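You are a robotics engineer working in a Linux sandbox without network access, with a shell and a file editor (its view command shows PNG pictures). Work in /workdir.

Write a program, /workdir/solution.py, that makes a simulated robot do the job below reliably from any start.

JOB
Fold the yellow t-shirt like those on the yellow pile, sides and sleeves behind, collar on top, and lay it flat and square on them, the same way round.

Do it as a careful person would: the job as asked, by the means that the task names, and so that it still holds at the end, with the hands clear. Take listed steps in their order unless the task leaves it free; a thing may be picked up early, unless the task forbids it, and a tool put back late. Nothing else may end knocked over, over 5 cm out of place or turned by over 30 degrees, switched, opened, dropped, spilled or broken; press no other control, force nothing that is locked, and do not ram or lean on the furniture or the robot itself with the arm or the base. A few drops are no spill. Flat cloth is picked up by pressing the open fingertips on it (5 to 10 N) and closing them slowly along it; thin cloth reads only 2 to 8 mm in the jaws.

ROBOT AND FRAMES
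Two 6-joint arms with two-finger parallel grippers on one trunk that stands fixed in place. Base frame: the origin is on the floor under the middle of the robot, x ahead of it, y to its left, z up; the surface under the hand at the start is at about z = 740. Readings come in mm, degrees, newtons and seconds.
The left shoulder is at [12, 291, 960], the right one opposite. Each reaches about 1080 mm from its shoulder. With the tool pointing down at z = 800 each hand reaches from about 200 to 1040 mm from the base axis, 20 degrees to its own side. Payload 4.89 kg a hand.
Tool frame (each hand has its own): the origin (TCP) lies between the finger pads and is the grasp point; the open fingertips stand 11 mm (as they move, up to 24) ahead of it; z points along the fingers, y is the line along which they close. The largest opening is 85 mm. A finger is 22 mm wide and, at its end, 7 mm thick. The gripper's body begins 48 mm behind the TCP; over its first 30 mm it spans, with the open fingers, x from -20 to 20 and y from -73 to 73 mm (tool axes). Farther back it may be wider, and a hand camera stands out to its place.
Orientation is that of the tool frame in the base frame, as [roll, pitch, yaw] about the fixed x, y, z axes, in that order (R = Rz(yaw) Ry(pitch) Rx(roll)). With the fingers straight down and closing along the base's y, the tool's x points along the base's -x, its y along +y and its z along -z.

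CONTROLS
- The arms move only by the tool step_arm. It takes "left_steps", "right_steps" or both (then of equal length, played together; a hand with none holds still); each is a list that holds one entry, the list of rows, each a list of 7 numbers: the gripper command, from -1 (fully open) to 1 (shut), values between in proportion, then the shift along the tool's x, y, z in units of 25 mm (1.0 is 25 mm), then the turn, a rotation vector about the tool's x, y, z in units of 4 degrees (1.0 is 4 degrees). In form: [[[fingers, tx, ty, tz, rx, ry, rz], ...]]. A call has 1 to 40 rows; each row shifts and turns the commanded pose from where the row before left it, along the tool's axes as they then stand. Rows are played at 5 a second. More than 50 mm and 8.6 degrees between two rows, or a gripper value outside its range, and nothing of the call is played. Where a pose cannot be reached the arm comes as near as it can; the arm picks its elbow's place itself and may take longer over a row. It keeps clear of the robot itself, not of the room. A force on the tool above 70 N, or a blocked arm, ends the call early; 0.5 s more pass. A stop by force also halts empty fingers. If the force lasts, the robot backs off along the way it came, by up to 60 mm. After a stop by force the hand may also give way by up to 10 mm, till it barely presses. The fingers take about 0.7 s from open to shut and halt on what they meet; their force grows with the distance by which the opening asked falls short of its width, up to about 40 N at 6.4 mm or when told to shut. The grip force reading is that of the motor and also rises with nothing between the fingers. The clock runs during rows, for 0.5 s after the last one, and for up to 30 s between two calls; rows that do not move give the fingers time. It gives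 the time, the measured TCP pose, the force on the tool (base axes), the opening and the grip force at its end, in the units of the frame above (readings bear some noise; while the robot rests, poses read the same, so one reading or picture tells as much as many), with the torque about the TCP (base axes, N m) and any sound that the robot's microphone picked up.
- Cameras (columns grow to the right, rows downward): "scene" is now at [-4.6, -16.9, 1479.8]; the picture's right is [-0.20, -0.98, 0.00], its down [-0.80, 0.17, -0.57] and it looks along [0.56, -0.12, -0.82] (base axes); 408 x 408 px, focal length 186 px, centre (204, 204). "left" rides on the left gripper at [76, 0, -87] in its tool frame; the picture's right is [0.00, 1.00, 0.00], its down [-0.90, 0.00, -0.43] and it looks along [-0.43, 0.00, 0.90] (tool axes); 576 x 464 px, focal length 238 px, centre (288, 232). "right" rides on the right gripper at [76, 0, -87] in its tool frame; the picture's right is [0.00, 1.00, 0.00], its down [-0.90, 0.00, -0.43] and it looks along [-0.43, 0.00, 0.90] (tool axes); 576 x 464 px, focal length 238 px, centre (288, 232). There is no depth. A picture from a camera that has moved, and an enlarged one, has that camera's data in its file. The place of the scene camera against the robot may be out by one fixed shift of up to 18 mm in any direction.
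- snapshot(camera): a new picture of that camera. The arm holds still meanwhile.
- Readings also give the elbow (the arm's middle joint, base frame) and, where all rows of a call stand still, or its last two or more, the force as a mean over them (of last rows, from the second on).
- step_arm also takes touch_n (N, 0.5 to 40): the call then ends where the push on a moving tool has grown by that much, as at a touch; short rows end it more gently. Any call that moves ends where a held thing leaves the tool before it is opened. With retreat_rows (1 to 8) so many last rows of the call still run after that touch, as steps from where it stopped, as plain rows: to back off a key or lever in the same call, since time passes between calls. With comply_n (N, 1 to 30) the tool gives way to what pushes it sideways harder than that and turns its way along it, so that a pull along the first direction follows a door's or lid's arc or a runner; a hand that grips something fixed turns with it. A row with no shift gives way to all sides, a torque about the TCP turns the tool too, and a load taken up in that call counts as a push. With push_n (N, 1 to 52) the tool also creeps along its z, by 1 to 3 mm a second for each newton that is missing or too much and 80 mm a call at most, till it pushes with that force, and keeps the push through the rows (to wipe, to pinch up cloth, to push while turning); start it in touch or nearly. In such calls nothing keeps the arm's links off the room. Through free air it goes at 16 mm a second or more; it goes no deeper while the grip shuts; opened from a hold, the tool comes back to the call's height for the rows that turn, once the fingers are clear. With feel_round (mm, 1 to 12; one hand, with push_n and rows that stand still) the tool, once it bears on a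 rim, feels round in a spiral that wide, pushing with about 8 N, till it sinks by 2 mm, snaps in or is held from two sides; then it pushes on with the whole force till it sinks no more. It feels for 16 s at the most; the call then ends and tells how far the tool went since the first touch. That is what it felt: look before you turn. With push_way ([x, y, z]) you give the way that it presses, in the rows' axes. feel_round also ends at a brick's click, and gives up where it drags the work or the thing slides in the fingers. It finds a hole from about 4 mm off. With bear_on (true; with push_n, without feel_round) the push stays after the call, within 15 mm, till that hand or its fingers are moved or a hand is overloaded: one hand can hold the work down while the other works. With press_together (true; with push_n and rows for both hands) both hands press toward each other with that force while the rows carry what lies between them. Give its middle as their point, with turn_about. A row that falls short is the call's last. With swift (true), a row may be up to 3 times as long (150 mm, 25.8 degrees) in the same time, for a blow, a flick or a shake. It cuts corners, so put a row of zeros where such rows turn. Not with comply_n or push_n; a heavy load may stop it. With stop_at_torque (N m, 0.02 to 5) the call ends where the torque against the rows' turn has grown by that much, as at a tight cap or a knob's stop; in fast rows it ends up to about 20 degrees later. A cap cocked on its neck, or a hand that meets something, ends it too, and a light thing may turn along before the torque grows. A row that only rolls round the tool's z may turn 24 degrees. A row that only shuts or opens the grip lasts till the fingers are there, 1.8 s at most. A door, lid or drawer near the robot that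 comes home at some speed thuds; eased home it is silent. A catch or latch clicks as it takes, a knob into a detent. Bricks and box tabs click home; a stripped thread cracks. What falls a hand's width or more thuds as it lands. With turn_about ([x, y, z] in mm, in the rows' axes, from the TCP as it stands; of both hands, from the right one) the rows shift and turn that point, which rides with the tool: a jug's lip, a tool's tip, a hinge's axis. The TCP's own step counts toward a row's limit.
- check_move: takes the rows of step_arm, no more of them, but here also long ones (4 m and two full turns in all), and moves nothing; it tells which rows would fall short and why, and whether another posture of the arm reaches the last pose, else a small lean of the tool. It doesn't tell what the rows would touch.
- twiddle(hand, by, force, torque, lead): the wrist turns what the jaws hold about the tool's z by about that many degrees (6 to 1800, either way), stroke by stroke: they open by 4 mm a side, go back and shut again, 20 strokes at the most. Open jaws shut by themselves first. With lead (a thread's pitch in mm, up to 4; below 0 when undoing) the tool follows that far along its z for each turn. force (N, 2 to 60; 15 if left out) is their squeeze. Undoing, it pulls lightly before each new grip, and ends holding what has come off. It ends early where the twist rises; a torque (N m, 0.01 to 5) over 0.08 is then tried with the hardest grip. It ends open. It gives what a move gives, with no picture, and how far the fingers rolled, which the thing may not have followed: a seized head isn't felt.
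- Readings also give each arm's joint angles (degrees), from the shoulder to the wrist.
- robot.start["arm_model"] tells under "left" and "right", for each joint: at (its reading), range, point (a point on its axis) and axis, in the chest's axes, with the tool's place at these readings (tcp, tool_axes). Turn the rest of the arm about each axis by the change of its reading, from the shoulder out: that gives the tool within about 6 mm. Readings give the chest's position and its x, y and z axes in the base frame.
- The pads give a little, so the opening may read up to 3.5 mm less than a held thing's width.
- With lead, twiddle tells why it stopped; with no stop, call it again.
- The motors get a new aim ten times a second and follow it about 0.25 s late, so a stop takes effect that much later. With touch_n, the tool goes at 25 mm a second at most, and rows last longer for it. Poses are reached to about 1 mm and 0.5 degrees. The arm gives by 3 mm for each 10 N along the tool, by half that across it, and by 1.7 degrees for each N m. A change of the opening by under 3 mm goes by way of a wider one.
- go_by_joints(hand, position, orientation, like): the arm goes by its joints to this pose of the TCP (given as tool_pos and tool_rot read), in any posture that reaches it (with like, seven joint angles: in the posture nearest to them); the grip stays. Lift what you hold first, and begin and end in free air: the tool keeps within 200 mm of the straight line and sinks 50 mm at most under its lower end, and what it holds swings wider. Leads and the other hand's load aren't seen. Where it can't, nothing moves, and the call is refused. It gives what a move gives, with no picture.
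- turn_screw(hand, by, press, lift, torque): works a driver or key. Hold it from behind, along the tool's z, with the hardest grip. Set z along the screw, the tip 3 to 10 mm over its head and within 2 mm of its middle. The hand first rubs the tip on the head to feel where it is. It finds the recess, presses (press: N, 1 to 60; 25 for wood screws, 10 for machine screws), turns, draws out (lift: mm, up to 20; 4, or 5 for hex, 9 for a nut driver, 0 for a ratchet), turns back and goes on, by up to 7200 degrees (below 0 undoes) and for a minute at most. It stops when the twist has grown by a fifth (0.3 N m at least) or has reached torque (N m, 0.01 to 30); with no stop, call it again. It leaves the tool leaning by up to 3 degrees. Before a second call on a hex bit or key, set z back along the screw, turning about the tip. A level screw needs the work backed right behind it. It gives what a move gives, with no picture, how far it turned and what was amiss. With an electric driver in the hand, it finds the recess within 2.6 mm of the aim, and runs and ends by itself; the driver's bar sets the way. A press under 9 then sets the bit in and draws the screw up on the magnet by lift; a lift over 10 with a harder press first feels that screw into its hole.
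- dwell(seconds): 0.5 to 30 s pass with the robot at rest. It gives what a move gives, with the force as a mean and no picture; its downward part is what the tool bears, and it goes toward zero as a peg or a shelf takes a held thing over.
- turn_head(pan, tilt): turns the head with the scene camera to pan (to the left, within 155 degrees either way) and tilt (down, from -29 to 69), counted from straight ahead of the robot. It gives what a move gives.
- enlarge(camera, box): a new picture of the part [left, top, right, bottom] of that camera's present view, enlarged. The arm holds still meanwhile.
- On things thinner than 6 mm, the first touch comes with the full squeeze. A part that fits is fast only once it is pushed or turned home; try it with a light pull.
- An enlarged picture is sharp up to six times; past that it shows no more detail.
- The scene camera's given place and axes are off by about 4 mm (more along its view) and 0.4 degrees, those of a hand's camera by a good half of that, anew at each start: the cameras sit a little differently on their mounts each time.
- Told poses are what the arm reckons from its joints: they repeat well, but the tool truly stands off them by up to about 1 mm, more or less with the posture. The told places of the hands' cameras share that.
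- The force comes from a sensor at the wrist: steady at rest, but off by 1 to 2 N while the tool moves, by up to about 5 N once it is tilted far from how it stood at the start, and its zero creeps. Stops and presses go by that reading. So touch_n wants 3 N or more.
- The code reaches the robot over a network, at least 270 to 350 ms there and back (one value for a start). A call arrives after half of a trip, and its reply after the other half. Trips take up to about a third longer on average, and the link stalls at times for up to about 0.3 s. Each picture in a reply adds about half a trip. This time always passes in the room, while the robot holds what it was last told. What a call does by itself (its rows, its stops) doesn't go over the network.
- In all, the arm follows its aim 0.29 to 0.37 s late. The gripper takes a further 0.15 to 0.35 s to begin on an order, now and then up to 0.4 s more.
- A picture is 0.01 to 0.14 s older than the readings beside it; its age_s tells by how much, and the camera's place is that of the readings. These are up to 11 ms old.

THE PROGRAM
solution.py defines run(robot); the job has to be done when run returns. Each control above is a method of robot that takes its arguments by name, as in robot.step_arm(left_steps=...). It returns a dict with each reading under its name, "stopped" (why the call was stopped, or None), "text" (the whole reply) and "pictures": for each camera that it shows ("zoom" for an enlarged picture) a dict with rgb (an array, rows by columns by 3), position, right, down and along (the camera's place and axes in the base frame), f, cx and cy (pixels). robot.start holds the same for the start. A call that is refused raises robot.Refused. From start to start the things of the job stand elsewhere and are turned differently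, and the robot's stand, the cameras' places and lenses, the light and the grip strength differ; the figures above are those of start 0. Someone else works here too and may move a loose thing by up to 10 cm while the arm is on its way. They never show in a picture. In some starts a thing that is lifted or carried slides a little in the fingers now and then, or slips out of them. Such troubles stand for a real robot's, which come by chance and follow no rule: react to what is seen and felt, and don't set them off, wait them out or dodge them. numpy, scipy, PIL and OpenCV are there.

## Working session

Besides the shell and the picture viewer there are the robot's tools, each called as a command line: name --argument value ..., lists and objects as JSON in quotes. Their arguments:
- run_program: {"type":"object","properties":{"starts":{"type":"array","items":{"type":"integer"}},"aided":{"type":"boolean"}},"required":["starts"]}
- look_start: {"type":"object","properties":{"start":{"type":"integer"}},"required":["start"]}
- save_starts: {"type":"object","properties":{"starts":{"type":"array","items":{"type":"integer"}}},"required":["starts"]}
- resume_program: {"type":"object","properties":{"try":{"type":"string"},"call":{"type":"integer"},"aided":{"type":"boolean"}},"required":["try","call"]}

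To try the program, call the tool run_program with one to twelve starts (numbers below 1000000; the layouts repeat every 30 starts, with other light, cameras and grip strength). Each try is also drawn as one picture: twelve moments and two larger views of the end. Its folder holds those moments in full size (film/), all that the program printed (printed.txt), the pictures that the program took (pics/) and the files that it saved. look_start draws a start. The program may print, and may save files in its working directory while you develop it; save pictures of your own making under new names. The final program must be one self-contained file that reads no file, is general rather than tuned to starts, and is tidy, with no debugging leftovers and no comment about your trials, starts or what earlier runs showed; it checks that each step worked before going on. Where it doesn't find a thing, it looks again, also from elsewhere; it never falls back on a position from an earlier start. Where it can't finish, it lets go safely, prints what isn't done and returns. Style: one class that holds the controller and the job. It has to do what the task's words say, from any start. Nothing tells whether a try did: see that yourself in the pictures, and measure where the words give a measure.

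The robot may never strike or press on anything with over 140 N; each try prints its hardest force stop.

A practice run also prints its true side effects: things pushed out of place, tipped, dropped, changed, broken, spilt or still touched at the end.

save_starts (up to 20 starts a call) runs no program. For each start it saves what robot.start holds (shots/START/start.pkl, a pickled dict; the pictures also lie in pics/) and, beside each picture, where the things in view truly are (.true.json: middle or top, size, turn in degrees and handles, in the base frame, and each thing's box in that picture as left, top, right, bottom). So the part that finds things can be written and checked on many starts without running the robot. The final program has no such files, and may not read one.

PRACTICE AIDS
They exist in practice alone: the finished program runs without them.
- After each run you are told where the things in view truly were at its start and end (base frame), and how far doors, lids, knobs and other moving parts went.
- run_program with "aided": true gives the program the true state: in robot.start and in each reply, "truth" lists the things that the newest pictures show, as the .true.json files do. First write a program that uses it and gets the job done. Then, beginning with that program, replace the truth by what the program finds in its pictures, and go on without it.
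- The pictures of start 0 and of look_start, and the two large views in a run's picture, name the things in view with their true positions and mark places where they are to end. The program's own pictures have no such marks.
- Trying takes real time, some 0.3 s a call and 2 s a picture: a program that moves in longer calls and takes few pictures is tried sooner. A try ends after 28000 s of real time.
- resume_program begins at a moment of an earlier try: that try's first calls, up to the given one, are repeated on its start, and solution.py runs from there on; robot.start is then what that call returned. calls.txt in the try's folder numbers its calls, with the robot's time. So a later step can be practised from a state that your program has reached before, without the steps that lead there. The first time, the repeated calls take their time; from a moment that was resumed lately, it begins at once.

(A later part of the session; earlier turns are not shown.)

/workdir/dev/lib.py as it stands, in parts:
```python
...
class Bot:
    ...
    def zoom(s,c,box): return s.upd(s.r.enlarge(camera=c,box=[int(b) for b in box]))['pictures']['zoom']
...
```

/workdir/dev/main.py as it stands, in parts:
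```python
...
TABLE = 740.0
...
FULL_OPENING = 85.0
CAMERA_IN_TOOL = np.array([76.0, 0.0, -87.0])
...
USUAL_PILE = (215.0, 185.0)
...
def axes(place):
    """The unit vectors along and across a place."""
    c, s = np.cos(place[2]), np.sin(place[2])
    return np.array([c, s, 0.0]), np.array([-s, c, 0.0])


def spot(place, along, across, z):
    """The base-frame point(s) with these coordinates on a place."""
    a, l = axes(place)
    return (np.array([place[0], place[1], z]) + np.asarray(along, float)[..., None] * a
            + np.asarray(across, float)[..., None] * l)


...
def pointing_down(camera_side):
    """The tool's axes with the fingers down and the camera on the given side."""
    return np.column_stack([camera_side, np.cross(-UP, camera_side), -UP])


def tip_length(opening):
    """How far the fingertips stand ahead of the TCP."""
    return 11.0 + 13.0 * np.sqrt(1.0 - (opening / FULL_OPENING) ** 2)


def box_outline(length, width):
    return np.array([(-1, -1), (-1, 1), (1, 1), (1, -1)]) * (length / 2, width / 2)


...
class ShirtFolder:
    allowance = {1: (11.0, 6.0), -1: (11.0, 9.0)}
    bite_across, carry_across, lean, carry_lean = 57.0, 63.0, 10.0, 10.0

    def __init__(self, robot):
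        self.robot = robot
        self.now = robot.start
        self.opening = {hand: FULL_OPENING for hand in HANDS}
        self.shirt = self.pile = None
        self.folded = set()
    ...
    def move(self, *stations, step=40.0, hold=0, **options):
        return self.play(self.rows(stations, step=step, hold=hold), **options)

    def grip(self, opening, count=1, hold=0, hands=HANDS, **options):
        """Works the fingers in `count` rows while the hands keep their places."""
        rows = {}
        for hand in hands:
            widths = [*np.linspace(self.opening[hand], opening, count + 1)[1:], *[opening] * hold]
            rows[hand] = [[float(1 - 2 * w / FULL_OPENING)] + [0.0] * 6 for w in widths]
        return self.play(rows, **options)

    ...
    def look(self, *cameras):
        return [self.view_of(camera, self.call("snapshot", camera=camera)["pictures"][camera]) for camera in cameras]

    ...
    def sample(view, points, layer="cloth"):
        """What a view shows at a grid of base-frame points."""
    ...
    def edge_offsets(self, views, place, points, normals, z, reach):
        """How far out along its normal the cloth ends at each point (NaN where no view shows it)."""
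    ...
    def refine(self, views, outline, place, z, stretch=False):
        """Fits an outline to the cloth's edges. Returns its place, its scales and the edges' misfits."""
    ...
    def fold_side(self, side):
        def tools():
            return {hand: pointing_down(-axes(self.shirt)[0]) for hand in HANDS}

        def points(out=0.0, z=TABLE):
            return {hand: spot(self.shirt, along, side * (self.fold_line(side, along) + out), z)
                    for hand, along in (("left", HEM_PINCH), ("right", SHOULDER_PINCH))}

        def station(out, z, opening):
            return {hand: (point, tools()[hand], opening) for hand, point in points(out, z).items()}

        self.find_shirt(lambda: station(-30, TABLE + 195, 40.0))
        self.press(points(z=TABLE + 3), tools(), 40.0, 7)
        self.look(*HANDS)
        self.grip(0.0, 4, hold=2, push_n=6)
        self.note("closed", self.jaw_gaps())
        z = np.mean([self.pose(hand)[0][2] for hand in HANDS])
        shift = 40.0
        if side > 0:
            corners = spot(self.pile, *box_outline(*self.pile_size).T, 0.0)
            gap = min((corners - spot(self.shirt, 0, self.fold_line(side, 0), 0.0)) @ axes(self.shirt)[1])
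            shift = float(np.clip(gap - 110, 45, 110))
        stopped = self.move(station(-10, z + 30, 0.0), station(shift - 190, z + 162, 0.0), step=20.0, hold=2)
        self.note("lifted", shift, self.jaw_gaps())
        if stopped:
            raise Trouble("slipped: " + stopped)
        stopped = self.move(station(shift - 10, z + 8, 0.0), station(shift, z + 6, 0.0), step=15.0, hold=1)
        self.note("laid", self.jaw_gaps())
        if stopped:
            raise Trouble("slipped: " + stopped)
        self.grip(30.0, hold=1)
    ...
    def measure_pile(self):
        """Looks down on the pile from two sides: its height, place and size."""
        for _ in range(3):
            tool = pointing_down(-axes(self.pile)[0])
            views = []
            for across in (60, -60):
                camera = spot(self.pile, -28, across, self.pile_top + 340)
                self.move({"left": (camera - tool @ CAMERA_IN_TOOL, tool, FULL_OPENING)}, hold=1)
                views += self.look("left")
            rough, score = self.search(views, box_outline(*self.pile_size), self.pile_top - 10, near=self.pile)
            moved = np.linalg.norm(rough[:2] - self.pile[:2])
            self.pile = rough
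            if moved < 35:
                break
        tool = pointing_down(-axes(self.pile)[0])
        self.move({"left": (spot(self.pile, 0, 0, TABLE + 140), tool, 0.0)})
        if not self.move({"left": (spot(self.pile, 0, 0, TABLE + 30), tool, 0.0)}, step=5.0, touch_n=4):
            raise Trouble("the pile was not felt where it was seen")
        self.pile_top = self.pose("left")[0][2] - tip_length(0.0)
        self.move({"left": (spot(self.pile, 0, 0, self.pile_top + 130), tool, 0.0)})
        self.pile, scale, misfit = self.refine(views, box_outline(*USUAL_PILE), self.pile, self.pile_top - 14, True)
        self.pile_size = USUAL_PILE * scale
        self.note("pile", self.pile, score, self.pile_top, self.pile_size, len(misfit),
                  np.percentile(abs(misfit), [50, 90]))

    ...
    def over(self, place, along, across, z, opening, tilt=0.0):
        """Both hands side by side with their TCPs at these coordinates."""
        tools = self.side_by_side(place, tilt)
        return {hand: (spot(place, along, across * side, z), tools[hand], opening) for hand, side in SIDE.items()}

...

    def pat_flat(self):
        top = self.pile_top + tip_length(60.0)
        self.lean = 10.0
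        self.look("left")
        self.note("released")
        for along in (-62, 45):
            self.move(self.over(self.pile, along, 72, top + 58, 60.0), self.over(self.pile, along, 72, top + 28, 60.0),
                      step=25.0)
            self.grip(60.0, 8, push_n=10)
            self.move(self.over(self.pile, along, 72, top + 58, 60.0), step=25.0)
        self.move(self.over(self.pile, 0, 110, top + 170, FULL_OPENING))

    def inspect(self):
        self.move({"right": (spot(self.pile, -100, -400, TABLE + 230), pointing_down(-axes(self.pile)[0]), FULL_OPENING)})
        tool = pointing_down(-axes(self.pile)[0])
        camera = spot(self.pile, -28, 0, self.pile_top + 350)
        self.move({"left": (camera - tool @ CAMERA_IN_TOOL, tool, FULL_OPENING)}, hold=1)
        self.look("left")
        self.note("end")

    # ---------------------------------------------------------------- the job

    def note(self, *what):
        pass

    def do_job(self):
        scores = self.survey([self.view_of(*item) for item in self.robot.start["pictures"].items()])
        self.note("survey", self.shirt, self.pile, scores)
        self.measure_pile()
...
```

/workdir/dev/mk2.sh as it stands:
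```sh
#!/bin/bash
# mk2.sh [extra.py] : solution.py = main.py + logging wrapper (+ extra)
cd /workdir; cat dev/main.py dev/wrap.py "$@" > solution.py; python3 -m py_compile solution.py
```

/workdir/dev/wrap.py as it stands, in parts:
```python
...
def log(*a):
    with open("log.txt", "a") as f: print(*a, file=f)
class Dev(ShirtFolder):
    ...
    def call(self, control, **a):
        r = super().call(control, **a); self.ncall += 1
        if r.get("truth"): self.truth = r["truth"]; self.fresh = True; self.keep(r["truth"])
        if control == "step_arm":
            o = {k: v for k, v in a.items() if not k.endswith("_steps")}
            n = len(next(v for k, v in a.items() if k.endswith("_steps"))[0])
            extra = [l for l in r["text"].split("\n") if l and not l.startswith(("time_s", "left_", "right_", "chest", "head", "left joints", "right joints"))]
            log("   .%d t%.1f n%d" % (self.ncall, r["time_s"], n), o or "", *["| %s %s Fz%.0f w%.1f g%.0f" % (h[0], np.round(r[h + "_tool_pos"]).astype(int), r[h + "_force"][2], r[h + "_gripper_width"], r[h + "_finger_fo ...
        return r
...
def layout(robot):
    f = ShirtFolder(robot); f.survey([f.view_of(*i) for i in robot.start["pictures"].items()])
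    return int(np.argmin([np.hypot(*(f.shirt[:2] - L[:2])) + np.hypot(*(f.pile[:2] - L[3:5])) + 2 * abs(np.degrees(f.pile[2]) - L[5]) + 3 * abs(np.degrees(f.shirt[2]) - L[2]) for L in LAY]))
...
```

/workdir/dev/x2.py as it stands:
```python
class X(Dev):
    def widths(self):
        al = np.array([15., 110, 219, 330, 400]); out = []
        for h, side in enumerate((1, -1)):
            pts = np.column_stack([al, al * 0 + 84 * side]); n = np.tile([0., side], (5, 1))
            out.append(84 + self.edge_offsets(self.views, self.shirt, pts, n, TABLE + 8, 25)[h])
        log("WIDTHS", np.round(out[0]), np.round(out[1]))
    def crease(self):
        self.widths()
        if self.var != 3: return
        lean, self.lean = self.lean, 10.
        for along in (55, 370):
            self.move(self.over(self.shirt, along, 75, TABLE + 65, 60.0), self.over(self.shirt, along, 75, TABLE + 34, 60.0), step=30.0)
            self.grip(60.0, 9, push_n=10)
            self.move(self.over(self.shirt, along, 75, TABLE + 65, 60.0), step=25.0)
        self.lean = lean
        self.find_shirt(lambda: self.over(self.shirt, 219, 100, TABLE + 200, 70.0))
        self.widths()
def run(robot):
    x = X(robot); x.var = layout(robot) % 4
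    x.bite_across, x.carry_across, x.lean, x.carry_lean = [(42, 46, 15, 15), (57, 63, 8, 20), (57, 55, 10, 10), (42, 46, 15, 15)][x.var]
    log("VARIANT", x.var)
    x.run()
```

View /workdir/dev/m.png

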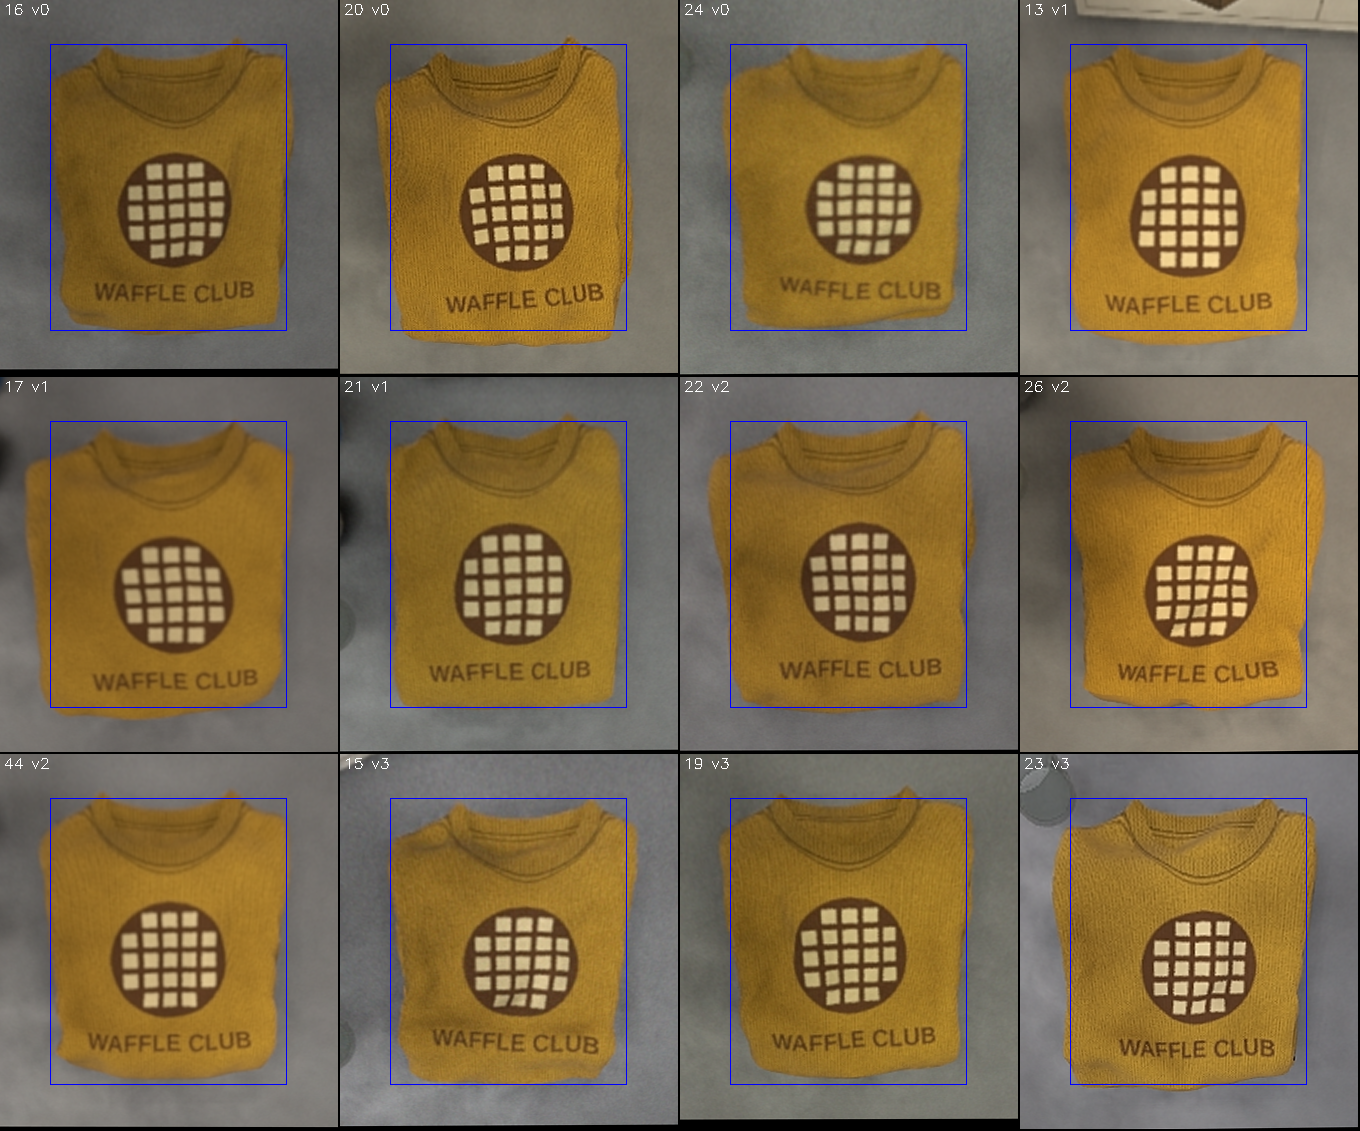

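```bash
cd /workdir/dev
grep -B3 -A1 "70 N" ../runs/016_start19/log.txt | cut -c1-260; grep -c . ../runs/016_start19/log.txt; grep -i -n "force" ../runs/016_start19/calls.txt | head -3 | cut -c1-300;  for s in 13 17 23 20 22; do echo "== $s"; awk '/^SHIRT/{n++} n==2||n==3' ../runs/016_start$s/log.txt | grep -v '^   \.' | grep -v WIDTHS| head -10 | sed 's/     TRUE shirt//' | paste - - | cut -c1-250; done
```

```text
   .1 t3.0 n9  | l [ 549  284 1033] Fz-0 w85.3 g0 | r [ 447 -424 1039] Fz0 w85.3 g0  
   .3 t5.3 n4  | l [ 537  165 1033] Fz-0 w85.3 g0 | r [ 447 -424 1039] Fz0 w85.3 g0  
   .5 t7.9 n5  | l [491 226 880] Fz-0 w0.0 g31 | r [ 447 -424 1039] Fz0 w85.3 g0  
   .6 t12.7 n22 {'touch_n': 4} | l [490 226 800] Fz5 w0.0 g29 | r [ 447 -424 1039] Fz0 w85.3 g0 STOP stopped in row 20 (left hand): the force on the tool passed its limit at 70 N (the readings are from after the stop) 
   .7 t14.3 n3  | l [490 225 906] Fz-1 w0.0 g32 | r [ 447 -424 1039] Fz0 w85.3 g0  ['stops so far: 1, the hardest at 70 N']
PILE t14.3 [490.82 225.78  -0.05] 0.799 776.4 [212.89 183.28] 184 [1.67 5.9 ]
     TRUE pile [493.0, 228.0, 771.0] -3.0 in est frame [[2, 2, 31]] dturn -0.3
   .8 t17.9 n13  | l [ 271 -160  936] Fz-0 w40.0 g0 | r [ 655 -115  935] Fz1 w40.0 g0  ['stops so far: 1, the hardest at 70 N']
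SHIRT t17.9 [ 259.35 -220.58    0.14] 0.673 150 [0.67 2.06] 7.354
     TRUE shirt own [[-2, 168, 2], [-4, -164, 2], [343, -252, 3], [345, 252, 3]] neck [[432, 0, 2]] outline [[-2, 168, 2], [-4, -164, 2], [343, -252, 3], [345, 252, 3]] top 9.0 open 1.0
   .11 t21.0 n5  | l [ 268 -138  784] Fz-0 w40.0 g0 | r [650 -80 783] Fz0 w40.0 g0  ['stops so far: 1, the hardest at 70 N']
   .12 t23.4 n5 {'touch_n': 6} | l [ 268 -138  765] Fz1 w40.0 g0 | r [649 -81 765] Fz1 w40.0 g0 STOP stopped in row 5 (left hand): the force on the tool changed by as much as was asked 
   .13 t25.3 n4 {'push_n': 7} | l [ 268 -138  764] Fz6 w40.3 g1 | r [650 -81 764] Fz6 w40.3 g1  ['stops so far: 1, the hardest at 70 N']
   .16 t34.5 n6 {'push_n': 6} | l [ 268 -138  766] Fz5 w3.2 g39 | r [650 -81 766] Fz6 w4.0 g15  ['stops so far: 1, the hardest at 70 N']
CLOSED t34.5 [3.2 4. ]
     TRUE shirt own [[-2, 148, 2], [-3, -148, 2], [344, -235, 2], [350, 233, 2]] neck [[432, 18, 2]] outline [[-2, 148, 2], [-3, -148, 2], [344, -235, 2], [350, 233, 2]] top 25.0 open 0.96
   .17 t37.9 n12  | l [ 279 -217  926] Fz-0 w3.2 g39 | r [ 659 -160  926] Fz-1 w4.0 g14  ['stops so far: 1, the hardest at 70 N']
LIFTED t37.9 110.0 [3.2 4. ]
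     TRUE shirt own [[-2, 10, 93], [-4, -118, 2], [340, -213, 3], [349, 19, 14]] neck [[431, -17, 97]] outline [[-2, 13, 105], [-4, -118, 2], [340, -213, 3], [444, -3, 151]] top 178.0 open 0.47
   .18 t42.5 n18  | l [253 -30 772] Fz0 w3.2 g39 | r [633  27 772] Fz1 w4.0 g15  ['stops so far: 1, the hardest at 70 N']
LAID t42.5 [3.2 4. ]
     TRUE shirt own [[0, 135, 1], [-3, -36, 2], [343, -126, 3], [335, 63, 1]] neck [[431, 126, 2]] outline [[2, 195, 1], [-3, -36, 2], [343, -126, 3], [446, 181, 5]] top 25.0 open 0.75
   .19 t44.5 n2  | l [253 -30 772] Fz-1 w29.9 g0 | r [633  27 772] Fz0 w29.9 g0  ['stops so far: 1, the hardest at 70 N']
   .20 t46.3 n4  | l [253 -28 886] Fz-1 w29.9 g0 | r [634  28 886] Fz-1 w29.9 g0  ['stops so far: 1, the hardest at 70 N']
   .21 t49.0 n5  | l [ 271 -160  936] Fz-1 w40.0 g0 | r [ 654 -109  935] Fz0 w40.0 g0  ['stops so far: 1, the hardest at 70 N']
SHIRT t49.0 [241.66 -95.6    0.14] 0.667 126 [1.74 4.21] 17.695
     TRUE shirt own [[2, 6, 2], [-3, -163, 2], [342, -253, 3], [335, -66, 1]] neck [[431, -1, 2]] outline [[0, 75, 5], [-3, -163, 2], [342, -253, 3], [423, 78, 9]] top 22.0 open 0.77
   .24 t52.1 n5  | l [ 273 -172  784] Fz-1 w40.0 g0 | r [ 655 -121  784] Fz1 w40.0 g0  ['stops so far: 1, the hardest at 70 N']
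   .25 t54.4 n5 {'touch_n': 6} | l [ 273 -173  765] Fz1 w40.3 g0 | r [ 654 -122  765] Fz2 w40.0 g0 STOP stopped in row 5 (left hand): the force on the tool changed by as much as was asked 
   .26 t56.2 n4 {'push_n': 7} | l [ 273 -173  765] Fz6 w40.3 g1 | r [ 654 -122  765] Fz6 w40.0 g1  ['stops so far: 1, the hardest at 70 N']
   .29 t61.4 n6 {'push_n': 6} | l [ 273 -173  766] Fz6 w4.0 g24 | r [ 654 -121  766] Fz6 w3.2 g25  ['stops so far: 1, the hardest at 70 N']
CLOSED t61.4 [4.  3.2]
     TRUE shirt own [[2, 6, 1], [-3, -144, 2], [347, -236, 3], [336, -75, 1]] neck [[431, -20, 2]] outline [[1, 71, 9], [-3, -144, 2], [347, -236, 3], [425, 67, 10]] top 23.0 open 0.7
   .30 t65.2 n14  | l [252 -25 927] Fz-1 w4.0 g24 | r [633  28 925] Fz-0 w3.2 g26  ['stops so far: 1, the hardest at 70 N']
LIFTED t65.2 40.0 [4.  3.2]
     TRUE shirt own [[0, 7, 2], [-1, 52, 98], [347, 42, 11], [336, -74, 1]] neck [[429, 67, 86]] outline [[0, 80, 25], [0, 7, 2], [336, -74, 1], [437, 81, 140]] top 175.0 open 0.29
   .31 t69.8 n18  | l [ 279 -212  772] Fz0 w4.0 g24 | r [ 661 -160  772] Fz2 w3.2 g25  ['stops so far: 1, the hardest at 70 N']
LAID t69.8 [4.  3.2]
     TRUE shirt own [[3, -27, 2], [2, -62, 1], [346, 4, 5], [341, -116, 1]] neck [[430, -52, 2]] outline [[3, 43, 4], [2, -123, 9], [430, -121, 12], [424, 33, 10]] top 24.0 open 0.49
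   .32 t71.7 n2  | l [ 279 -212  773] Fz-1 w29.9 g0 | r [ 661 -160  772] Fz1 w29.9 g0  ['stops so far: 1, the hardest at 70 N']
   .33 t73.5 n4  | l [ 278 -212  886] Fz-1 w29.9 g0 | r [ 660 -160  886] Fz0 w29.9 g0  ['stops so far: 1, the hardest at 70 N']
   .34 t75.7 n6  | l [249  -5 920] Fz-0 w70.6 g0 | r [ 612 -215  920] Fz-0 w69.8 g0  ['stops so far: 1, the hardest at 70 N']
   .35 t79.3 n13  | l [450  -4 940] Fz0 w70.6 g0 | r [ 478 -204  940] Fz0 w69.8 g0  ['stops so far: 1, the hardest at 70 N']
SHIRT t79.3 [ 244.85 -141.15    0.12] 0.914 157 [2.33 6.07] 14.486
     TRUE shirt own [[6, 19, 2], [7, -14, 1], [348, 57, 5], [345, -63, 1]] neck [[434, 3, 2]] outline [[5, 87, 4], [7, -84, 5], [427, -82, 10], [426, 88, 9]] top 24.0 open 0.51
WIDTHS [86. 89. 88. 85. 87.] [85. 84. 84. 85. 82.]
   .38 t84.1 n10  | l [290 -60 774] Fz-0 w59.8 g0 | r [ 309 -209  774] Fz1 w60.1 g0  ['stops so far: 1, the hardest at 70 N']
   .39 t86.9 n9 {'push_n': 10} | l [291 -62 763] Fz11 w60.5 g3 | r [ 308 -207  763] Fz10 w60.5 g2  ['stops so far: 1, the hardest at 70 N']
   .40 t88.3 n2  | l [290 -60 801] Fz-0 w59.8 g0 | r [ 307 -209  802] Fz-0 w60.1 g0  ['stops so far: 1, the hardest at 70 N']
   .41 t91.9 n13  | l [603 -21 774] Fz-1 w60.1 g0 | r [ 622 -172  774] Fz1 w60.1 g0  ['stops so far: 1, the hardest at 70 N']
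   .42 t94.7 n9 {'push_n': 10} | l [604 -23 763] Fz10 w60.8 g3 | r [ 622 -170  763] Fz9 w60.5 g1  ['stops so far: 1, the hardest at 70 N']
   .43 t96.3 n2  | l [602 -23 800] Fz-1 w59.8 g0 | r [ 620 -171  800] Fz-1 w60.1 g0  ['stops so far: 1, the hardest at 70 N']
   .44 t100.0 n7  | l [450 -16 940] Fz-0 w70.9 g0 | r [ 474 -214  940] Fz0 w70.6 g0  ['stops so far: 1, the hardest at 70 N']
SHIRT t100.0 [ 245.54 -138.52    0.11] 0.905 158 [3.42 6.37] 2.721
     TRUE shirt own [[6, 16, 2], [7, -17, 1], [347, 56, 4], [345, -62, 1]] neck [[433, 4, 2]] outline [[4, 86, 3], [10, -88, 2], [426, -84, 7], [421, 91, 5]] top 22.0 open 0.51
WIDTHS [85. 87. 88. 89. 88.] [90. 86. 84. 87. 84.]
   .47 t103.1 n5  | l [458 -64 781] Fz0 w70.9 g0 | r [ 469 -165  781] Fz1 w70.6 g0  ['stops so far: 1, the hardest at 70 N']
   .48 t105.1 n5 {'touch_n': 6} | l [459 -68 762] Fz4 w70.9 g1 | r [ 468 -160  762] Fz4 w70.6 g1  ['stops so far: 1, the hardest at 70 N']
   .49 t107.6 n4 {'push_n': 9} | l [460 -70 762] Fz8 w70.9 g2 | r [ 469 -160  762] Fz8 w70.9 g2  ['stops so far: 1, the hardest at 70 N']
   .52 t114.0 n9 {'push_n': 8} | l [460 -68 770] Fz9 w6.5 g28 | r [ 469 -161  770] Fz9 w7.6 g24  ['stops so far: 1, the hardest at 70 N']
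CLOSED t114.0 [6.5 7.6]
     TRUE shirt own [[36, 15, 2], [39, -19, 1], [318, 55, 5], [316, -63, 1]] neck [[403, 3, 2]] outline [[35, 83, 5], [44, -90, 2], [396, -84, 8], [392, 90, 8]] top 35.0 open 0.43
   .53 t117.2 n10  | l [ 459  -68 1036] Fz-1 w6.5 g27 | r [ 470 -159 1037] Fz-0 w7.2 g23  ['stops so far: 1, the hardest at 70 N']
LIFTED t117.2 [6.5 7.2]
     TRUE shirt own [[202, 24, 87], [206, -27, 89], [230, 40, 140], [208, -18, 133]] neck [[227, 8, 91]] outline [[172, 72, 96], [191, -85, 95], [258, -80, 98], [267, 92, 110]] top 302.0 open 0.09
   .55 t121.2 n13  | l [ 600  267 1040] Fz-0 w6.5 g27 | r [ 596  175 1041] Fz-1 w7.2 g23  ['stops so far: 1, the hardest at 70 N']
CARRIED t121.2 0 [6.5 7.2]
     TRUE shirt own [[374, 345, 90], [374, 293, 93], [408, 355, 143], [377, 301, 137]] neck [[398, 324, 95]] outline [[354, 399, 100], [348, 239, 99], [419, 233, 103], [453, 400, 114]] top 306.0 open 0.09
   .58 t126.8 n18  | l [425 276 819] Fz3 w6.5 g27 | r [421 184 819] Fz3 w7.6 g23  ['stops so far: 1, the hardest at 70 N']
ON PILE t126.8 [6.5 7.6]
     TRUE shirt own [[377, 348, 51], [354, 284, 47], [349, 374, 65], [328, 306, 50]] neck [[391, 324, 43]] outline [[222, 425, 71], [197, 269, 43], [372, 229, 47], [386, 432, 42]] top 84.0 open 0.25
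   .59 t129.1 n2  | l [425 276 819] Fz-0 w30.2 g0 | r [421 183 818] Fz-0 w30.2 g0  ['stops so far: 1, the hardest at 70 N']
   .60 t130.5 n2  | l [400 276 870] Fz-0 w30.2 g0 | r [395 184 870] Fz-0 w30.2 g0  ['stops so far: 1, the hardest at 70 N']
RELEASED t130.5
     TRUE pile [491.0, 228.0, 771.0] -3.0 in est frame [[0, 2, 31]] dturn -0.3
     TRUE shirt own [[90, 25, 8], [78, -42, 4], [61, 47, 24], [48, -24, 7]] neck [[109, 5, 1]] outline [[-96, 77, 19], [-94, -82, 32], [105, -92, 4], [87, 110, -3]] top 42.0 open 0.27
   .62 t132.8 n4  | l [433 301 824] Fz-0 w60.5 g0 | r [426 157 824] Fz0 w60.5 g0  ['stops so far: 1, the hardest at 70 N']
   .63 t136.2 n8 {'push_n': 10} | l [432 297 808] Fz6 w60.8 g2 | r [426 160 807] Fz8 w61.2 g3  ['stops so far: 1, the hardest at 70 N']
   .64 t137.7 n2  | l [432 301 852] Fz-0 w60.5 g0 | r [425 157 851] Fz-1 w60.5 g0  ['stops so far: 1, the hardest at 70 N']
   .65 t140.1 n7  | l [540 295 824] Fz-0 w60.5 g0 | r [533 152 824] Fz0 w60.5 g0  ['stops so far: 1, the hardest at 70 N']
   .66 t142.7 n8 {'push_n': 10} | l [540 292 807] Fz8 w60.8 g2 | r [533 155 808] Fz9 w60.8 g2  ['stops so far: 1, the hardest at 70 N']
   .67 t144.1 n2  | l [538 295 851] Fz-1 w60.5 g0 | r [531 153 850] Fz0 w60.5 g0  ['stops so far: 1, the hardest at 70 N']
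   .68 t145.9 n4  | l [496 336 966] Fz-1 w85.0 g0 | r [486 116 967] Fz-1 w85.0 g0  ['stops so far: 1, the hardest at 70 N']
   .69 t149.4 n12  | l [496 336 966] Fz-1 w85.0 g0 | r [ 372 -169  969] Fz0 w85.0 g0  ['stops so far: 1, the hardest at 70 N']
   .70 t153.1 n13  | l [ 539  224 1039] Fz-1 w85.0 g0 | r [ 372 -169  969] Fz-0 w85.0 g0  ['stops so far: 1, the hardest at 70 N']
END t153.1
92
== 13
SHIRT t43.6 [294.99 -43.38  -0.23] 0.659 127 [2.1  8.74] 19.965	 own [[7, -1, 2], [0, -165, 2], [348, -251, 3], [341, -54, 5]] neck [[431, 2, 2]] outline [[0, -165, 2], [348, -251, 3], [430, 74, 7], [1, 69, 16]] top 20.0 open 0.77
CLOSED t59.9 [4.  3.2]	 own [[6, -4, 1], [2, -149, 4], [354, -234, 3], [342, -64, 1]] neck [[431, -15, 2]] outline [[2, -149, 4], [354, -234, 3], [416, 78, 6], [2, 62, 6]] top 22.0 open 0.7
LIFTED t63.7 40.0 [4.  3.2]	 own [[4, -5, 2], [2, 54, 97], [349, 48, 12], [342, -64, 1]] neck [[428, 63, 91]] outline [[4, -5, 2], [342, -64, 1], [446, 74, 143], [1, 76, 154]] top 175.0 open 0.3
LAID t68.2 [4.  3.2]	 own [[3, -49, 1], [3, -63, 1], [346, 7, 7], [344, -108, 1]] neck [[429, -55, 2]] outline [[1, -124, 7], [433, -124, 7], [415, 40, 5], [0, 21, 15]] top 24.0 open 0.48
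SHIRT t77.5 [278.08 -91.97  -0.23] 0.885 146 [2.26 5.34] 12.332	 own [[10, 2, 2], [10, -4, 2], [351, 58, 6], [349, -57, 1]] neck [[432, -3, 2]] outline [[8, -76, 12], [426, -87, 12], [420, 90, 4], [6, 74, 13]] top 23.0 open 0.5
== 17
SHIRT t45.2 [ 250.21 -123.06    0.12] 0.668 125 [1.69 6.36] 18.775	 own [[1, 8, 2], [-1, -164, 2], [345, -252, 2], [343, -67, 1]] neck [[431, 0, 2]] outline [[2, 73, 12], [-1, -164, 2], [345, -252, 2], [423, 82, 10]] top 21.0 open 0.77
CLOSED t57.8 [3.1 3.6]	 own [[0, 10, 2], [-1, -148, 9], [350, -236, 3], [344, -79, 1]] neck [[431, -19, 2]] outline [[1, 66, 3], [-1, -148, 9], [350, -236, 3], [422, 67, 12]] top 24.0 open 0.7
LIFTED t61.6 40.0 [3.1 3.1]	 own [[-2, 6, 2], [0, 54, 95], [346, 42, 10], [348, 24, 18]] neck [[429, 73, 92]] outline [[-2, 78, 32], [-3, 1, 12], [374, -22, 8], [444, 76, 38]] top 175.0 open 0.27
LAID t66.2 [3.1 3.1]	 own [[0, -14, 2], [0, -66, 1], [347, 19, 8], [350, -33, 10]] neck [[428, -56, 2]] outline [[-1, 42, 10], [-2, -123, 6], [447, -110, 2], [409, 52, 10]] top 23.0 open 0.52
SHIRT t75.6 [ 251.66 -177.74    0.12] 0.834 138 [ 1.62 17.75] 15.385	 own [[6, 40, 2], [7, -11, 1], [352, 73, 8], [355, 21, 11]] neck [[432, -2, 2]] outline [[4, 96, 10], [8, -80, 13], [449, -55, 2], [415, 107, 9]] top 23.0 open 0.54
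== 23
SHIRT t43.9 [287.21 -67.2   -0.14] 0.678 126 [1.92 4.51] 17.063	 own [[4, 9, 2], [-1, -163, 2], [345, -252, 2], [345, -67, 1]] neck [[433, 0, 2]] outline [[-1, -163, 2], [345, -252, 2], [424, 83, 8], [3, 77, 9]] top 21.0 open 0.77
CLOSED t55.4 [4.  3.5]	 own [[3, 10, 1], [0, -144, 7], [350, -236, 3], [345, -78, 1]] neck [[433, -21, 2]] outline [[0, -144, 7], [350, -236, 3], [425, 66, 9], [5, 71, 13]] top 24.0 open 0.7
LIFTED t59.2 40.0 [3.5 3.5]	 own [[3, 8, 2], [1, 52, 98], [348, 43, 11], [351, 14, 22]] neck [[432, 65, 95]] outline [[3, 6, 13], [372, -29, 13], [448, 73, 149], [3, 82, 26]] top 174.0 open 0.27
LAID t63.8 [3.5 3.5]	 own [[6, -8, 2], [1, -65, 1], [346, 19, 6], [351, -43, 11]] neck [[433, -60, 2]] outline [[1, -122, 9], [450, -113, 4], [415, 47, 10], [6, 50, 6]] top 24.0 open 0.53
SHIRT t73.3 [ 276.59 -117.99   -0.16] 0.788 110 [1.69 7.97] 19.239	 own [[10, 43, 2], [7, -5, 2], [347, 78, 6], [352, 16, 11]] neck [[434, 0, 2]] outline [[7, -73, 14], [451, -54, 4], [417, 106, 10], [8, 100, 6]] top 23.0 open 0.54
== 20
SHIRT t43.8 [241.1  -65.11  -0.  ] 0.666 125 [3.69 8.37] 22.71	 own [[2, 27, 2], [-1, -173, 2], [347, -259, 2], [342, -66, 1]] neck [[432, -6, 2]] outline [[1, 83, 8], [-1, -173, 2], [347, -259, 2], [421, 79, 16]] top 20.0 open 0.78
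CLOSED t60.4 [3.5 3.5]	 own [[2, 23, 2], [0, -154, 4], [352, -241, 2], [342, -75, 1]] neck [[431, -24, 2]] outline [[0, -154, 4], [352, -241, 2], [418, 68, 9], [2, 76, 11]] top 24.0 open 0.72
LIFTED t64.2 40.0 [3.5 3.5]	 own [[1, 23, 2], [-2, 55, 94], [339, -6, 21], [338, 43, 27]] neck [[429, 71, 102]] outline [[1, 11, 2], [379, -9, 9], [447, 77, 155], [2, 87, 25]] top 176.0 open 0.23
LAID t68.8 [3.5 3.5]	 own [[3, 6, 2], [-1, -67, 1], [338, -31, 13], [338, 15, 23]] neck [[428, -62, 2]] outline [[3, 48, 12], [2, -128, 6], [438, -119, 9], [413, 41, 11]] top 30.0 open 0.52
SHIRT t78.2 [236.15 -87.92  -0.07] 0.814 121 [2.91 9.6 ] 17.852	 own [[6, 29, 2], [9, -40, 1], [342, 18, 14], [339, 64, 22]] neck [[433, -6, 2]] outline [[3, 71, 12], [15, -108, 2], [456, -52, 9], [411, 95, 9]] top 30.0 open 0.53
== 22
SHIRT t43.8 [312.62 -85.5    0.03] 0.659 126 [2.38 5.53] 20.033	 own [[8, 1, 2], [-1, -162, 3], [344, -255, 3], [349, -65, 1]] neck [[433, -3, 2]] outline [[4, 71, 18], [-1, -162, 3], [344, -255, 3], [433, 68, 7]] top 20.0 open 0.77
CLOSED t55.4 [3.1 4. ]	 own [[8, -3, 2], [-1, -142, 10], [349, -237, 3], [348, -78, 1]] neck [[433, -24, 2]] outline [[4, 63, 14], [-1, -142, 10], [349, -237, 3], [420, 67, 4]] top 26.0 open 0.69
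LIFTED t59.2 40.0 [3.1 4. ]	 own [[7, -2, 2], [0, 56, 106], [344, 45, 10], [351, 14, 20]] neck [[430, 58, 100]] outline [[2, 75, 154], [7, -2, 2], [380, -23, 6], [447, 69, 148]] top 177.0 open 0.27
LAID t63.7 [3.6 4. ]	 own [[10, -25, 1], [1, -81, 1], [345, 15, 7], [351, -38, 13]] neck [[432, -68, 2]] outline [[10, 40, 12], [3, -129, 8], [448, -117, 5], [423, 35, 7]] top 26.0 open 0.51
SHIRT t73.0 [ 310.5  -129.84   -0.01] 0.88 146 [6.76 9.57] 19.178	 own [[12, 20, 2], [6, -33, 1], [346, 72, 6], [353, 19, 12]] neck [[435, -7, 2]] outline [[11, 85, 12], [10, -89, 13], [433, -78, 18], [423, 94, 7]] top 23.0 open 0.52
```

```bash
cd /workdir
ls runs/011_start0/pics | tail -4; python3 - <<'EOF'
import cv2,glob
f=sorted(glob.glob('/workdir/runs/011_start0/pics/*zoom.png'))[-1]; a=cv2.imread('/workdir/runs/011_start0/pics/080_right.png')
cv2.imwrite('/workdir/dev/m.png',cv2.resize(a[60:260,120:460],None,fx=3,fy=3,interpolation=cv2.INTER_CUBIC))
EOF
```

```text
078_zoom.json
078_zoom.png
080_right.json
080_right.png
```

View /workdir/dev/m.png

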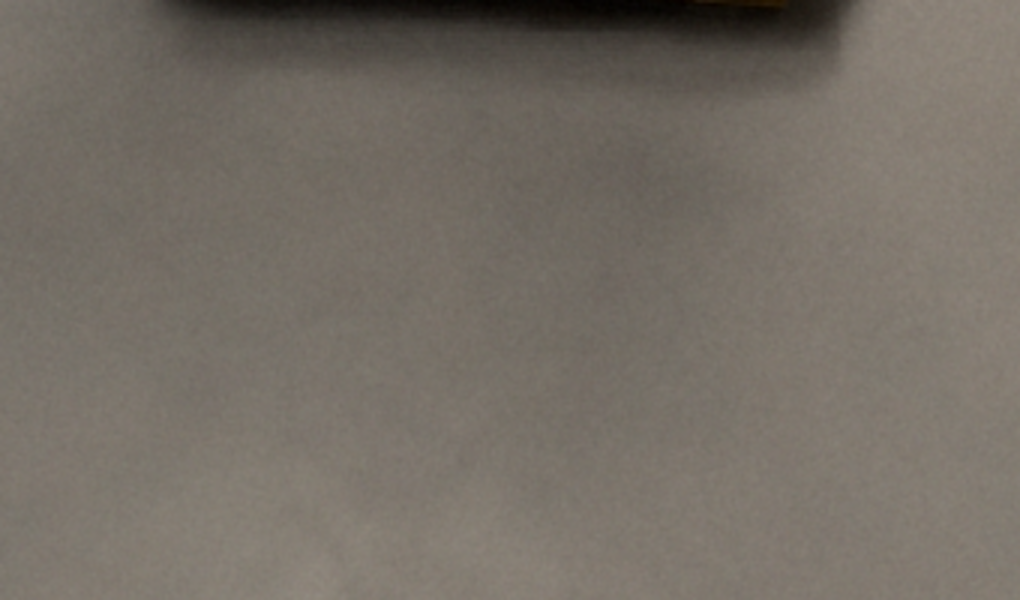

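```bash
cd /workdir/dev; python3 - <<'EOF'
s=open('main.py').read()
a=s.index("        tool = pointing_down(-axes(self.pile)[0])\n        self.move({\"left\": (spot(self.pile, 0, 0, TABLE + 140)"); b=s.index("        self.pile_size = USUAL_PILE * scale")
s=s[:a]+'''        along, across = np.meshgrid(np.arange(-70, 70.0), np.arange(-60, 60.0))
        heights = np.arange(TABLE + 5, TABLE + 130)
        likeness = []
        for z in heights:
            first, second = (self.sample(view, spot(self.pile, along, across, z), "grey") for view in views)
            both = np.isfinite(first + second)
            likeness.append(np.corrcoef(first[both], second[both])[0, 1])
        self.pile_top = heights[np.argmax(likeness)] + 8
        self.pile, scale, misfit = self.refine(views, box_outline(*USUAL_PILE), self.pile, self.pile_top - 18, True)
'''+s[b:]
s=s.replace("{1: (11.0, 6.0), -1: (11.0, 9.0)}","{1: (11.0, 4.0), -1: (10.0, 9.0)}\n    first_lift, side_opening = (-10, 30), 30.0")
s=s.replace("station(-30, TABLE + 195, 40.0)","station(-30, TABLE + 195, self.side_opening)").replace("tools(), 40.0, 7)","tools(), self.side_opening, 7)").replace("self.grip(0.0, 4, hold=2, push_n=6)","self.grip(0.0, 3, hold=2, push_n=6)")
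s=s.replace("station(-10, z + 30, 0.0), station(shift - 190","station(self.first_lift[0], z + self.first_lift[1], 0.0), station(shift - 190").replace("shift = 40.0","shift = 30.0")
a=s.index("    def pat_flat"); b=s.index("    # ---------------------------------------------------------------- the job")
s=s[:a]+'''    def pat_flat(self):
        top = self.pile_top + tip_length(0.0)
        self.lean = 10.0
        self.look("left")
        self.note("released")
        for along, across in self.pats:
            self.move(self.over(self.pile, along, across, top + 52, 0.0), self.over(self.pile, along, across, top + 24, 0.0),
                      step=25.0)
            self.grip(0.0, 8, push_n=8)
            self.move(self.over(self.pile, along, across, top + 52, 0.0), step=25.0)
        self.move(self.over(self.pile, 0, 110, top + 170, FULL_OPENING))

    def inspect(self):
        self.move({"right": (spot(self.pile, -100, -400, TABLE + 230), pointing_down(-axes(self.pile)[0]), FULL_OPENING)})
        tool = pointing_down(-axes(self.pile)[0])
        for across in (70, 0):
            camera = spot(self.pile, -28, across, self.pile_top + 350)
            self.move({"left": (camera - tool @ CAMERA_IN_TOOL, tool, FULL_OPENING)}, hold=1)
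            self.look("left")
        self.note("end")

'''+s[b:]
s=s.replace("    first_lift,","    pats = ((-88, 74), (-30, 76), (25, 78), (80, 78))\n    first_lift,")
open('main.py','w').write(s)
w=open('wrap.py').read()
w=w.replace('"right joints"))]','"right joints", "stops so far"))]')
open('wrap.py','w').write(w)
EOF
cat > x3.py <<'EOF'
class X(Dev):
    def crease(self):
        al = np.array([15., 110, 219, 330, 400]); out = []
        for h, side in enumerate((1, -1)):
            pts = np.column_stack([al, al * 0 + 84 * side]); n = np.tile([0., side], (5, 1))
            out.append(84 + self.edge_offsets(self.views, self.shirt, pts, n, TABLE + 8, 25)[h])
        log("WIDTHS", np.round(out[0]), np.round(out[1]))
def run(robot):
    x = X(robot); k = layout(robot); x.var = k % 3
    x.bite_across, x.carry_across, x.lean, x.carry_lean = [(57, 63, 8, 20), (57, 66, 4, 26), (52, 60, 8, 20)][x.var]
    x.first_lift = [(-10, 30), (0, 60)][k % 2]
    log("VARIANT", "%d%s" % (x.var, "ab"[k % 2]))
    x.run()
EOF
cat > flips.py <<'EOF'
import re,glob,sys,ast,numpy as np
for run in sorted([r for p in sys.argv[1:] for r in glob.glob(f'/workdir/runs/{p}*')],key=lambda r:int(r.split('start')[1])):
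    txt=open(run+'/log.txt').read(); L=txt.split('\n'); out=[]; tag=None; n={}
    for l in L:
        if re.match('[A-Z]',l):
            tag=l.split(' t')[0]; n[tag]=n.get(tag,0)+1
            if tag=='CLOSED': out.append(re.sub(r'\s+',' ',l[l.index('['):]))
            if l.startswith(('WIDTHS','VARIANT')): out.append(l.split(' ',1)[1].replace('.',''))
        m=re.match(r'\s+TRUE shirt own (.*) neck',l)
        if m and tag+str(n[tag]) in('SHIRT2','CLOSED2','SHIRT3'): out.append('slL%d'%ast.literal_eval(m.group(1))[3][1])
    print(run.split('start')[1].rjust(3),*out)
EOF
./mk2.sh dev/x3.py
```

```text
(no output)
```

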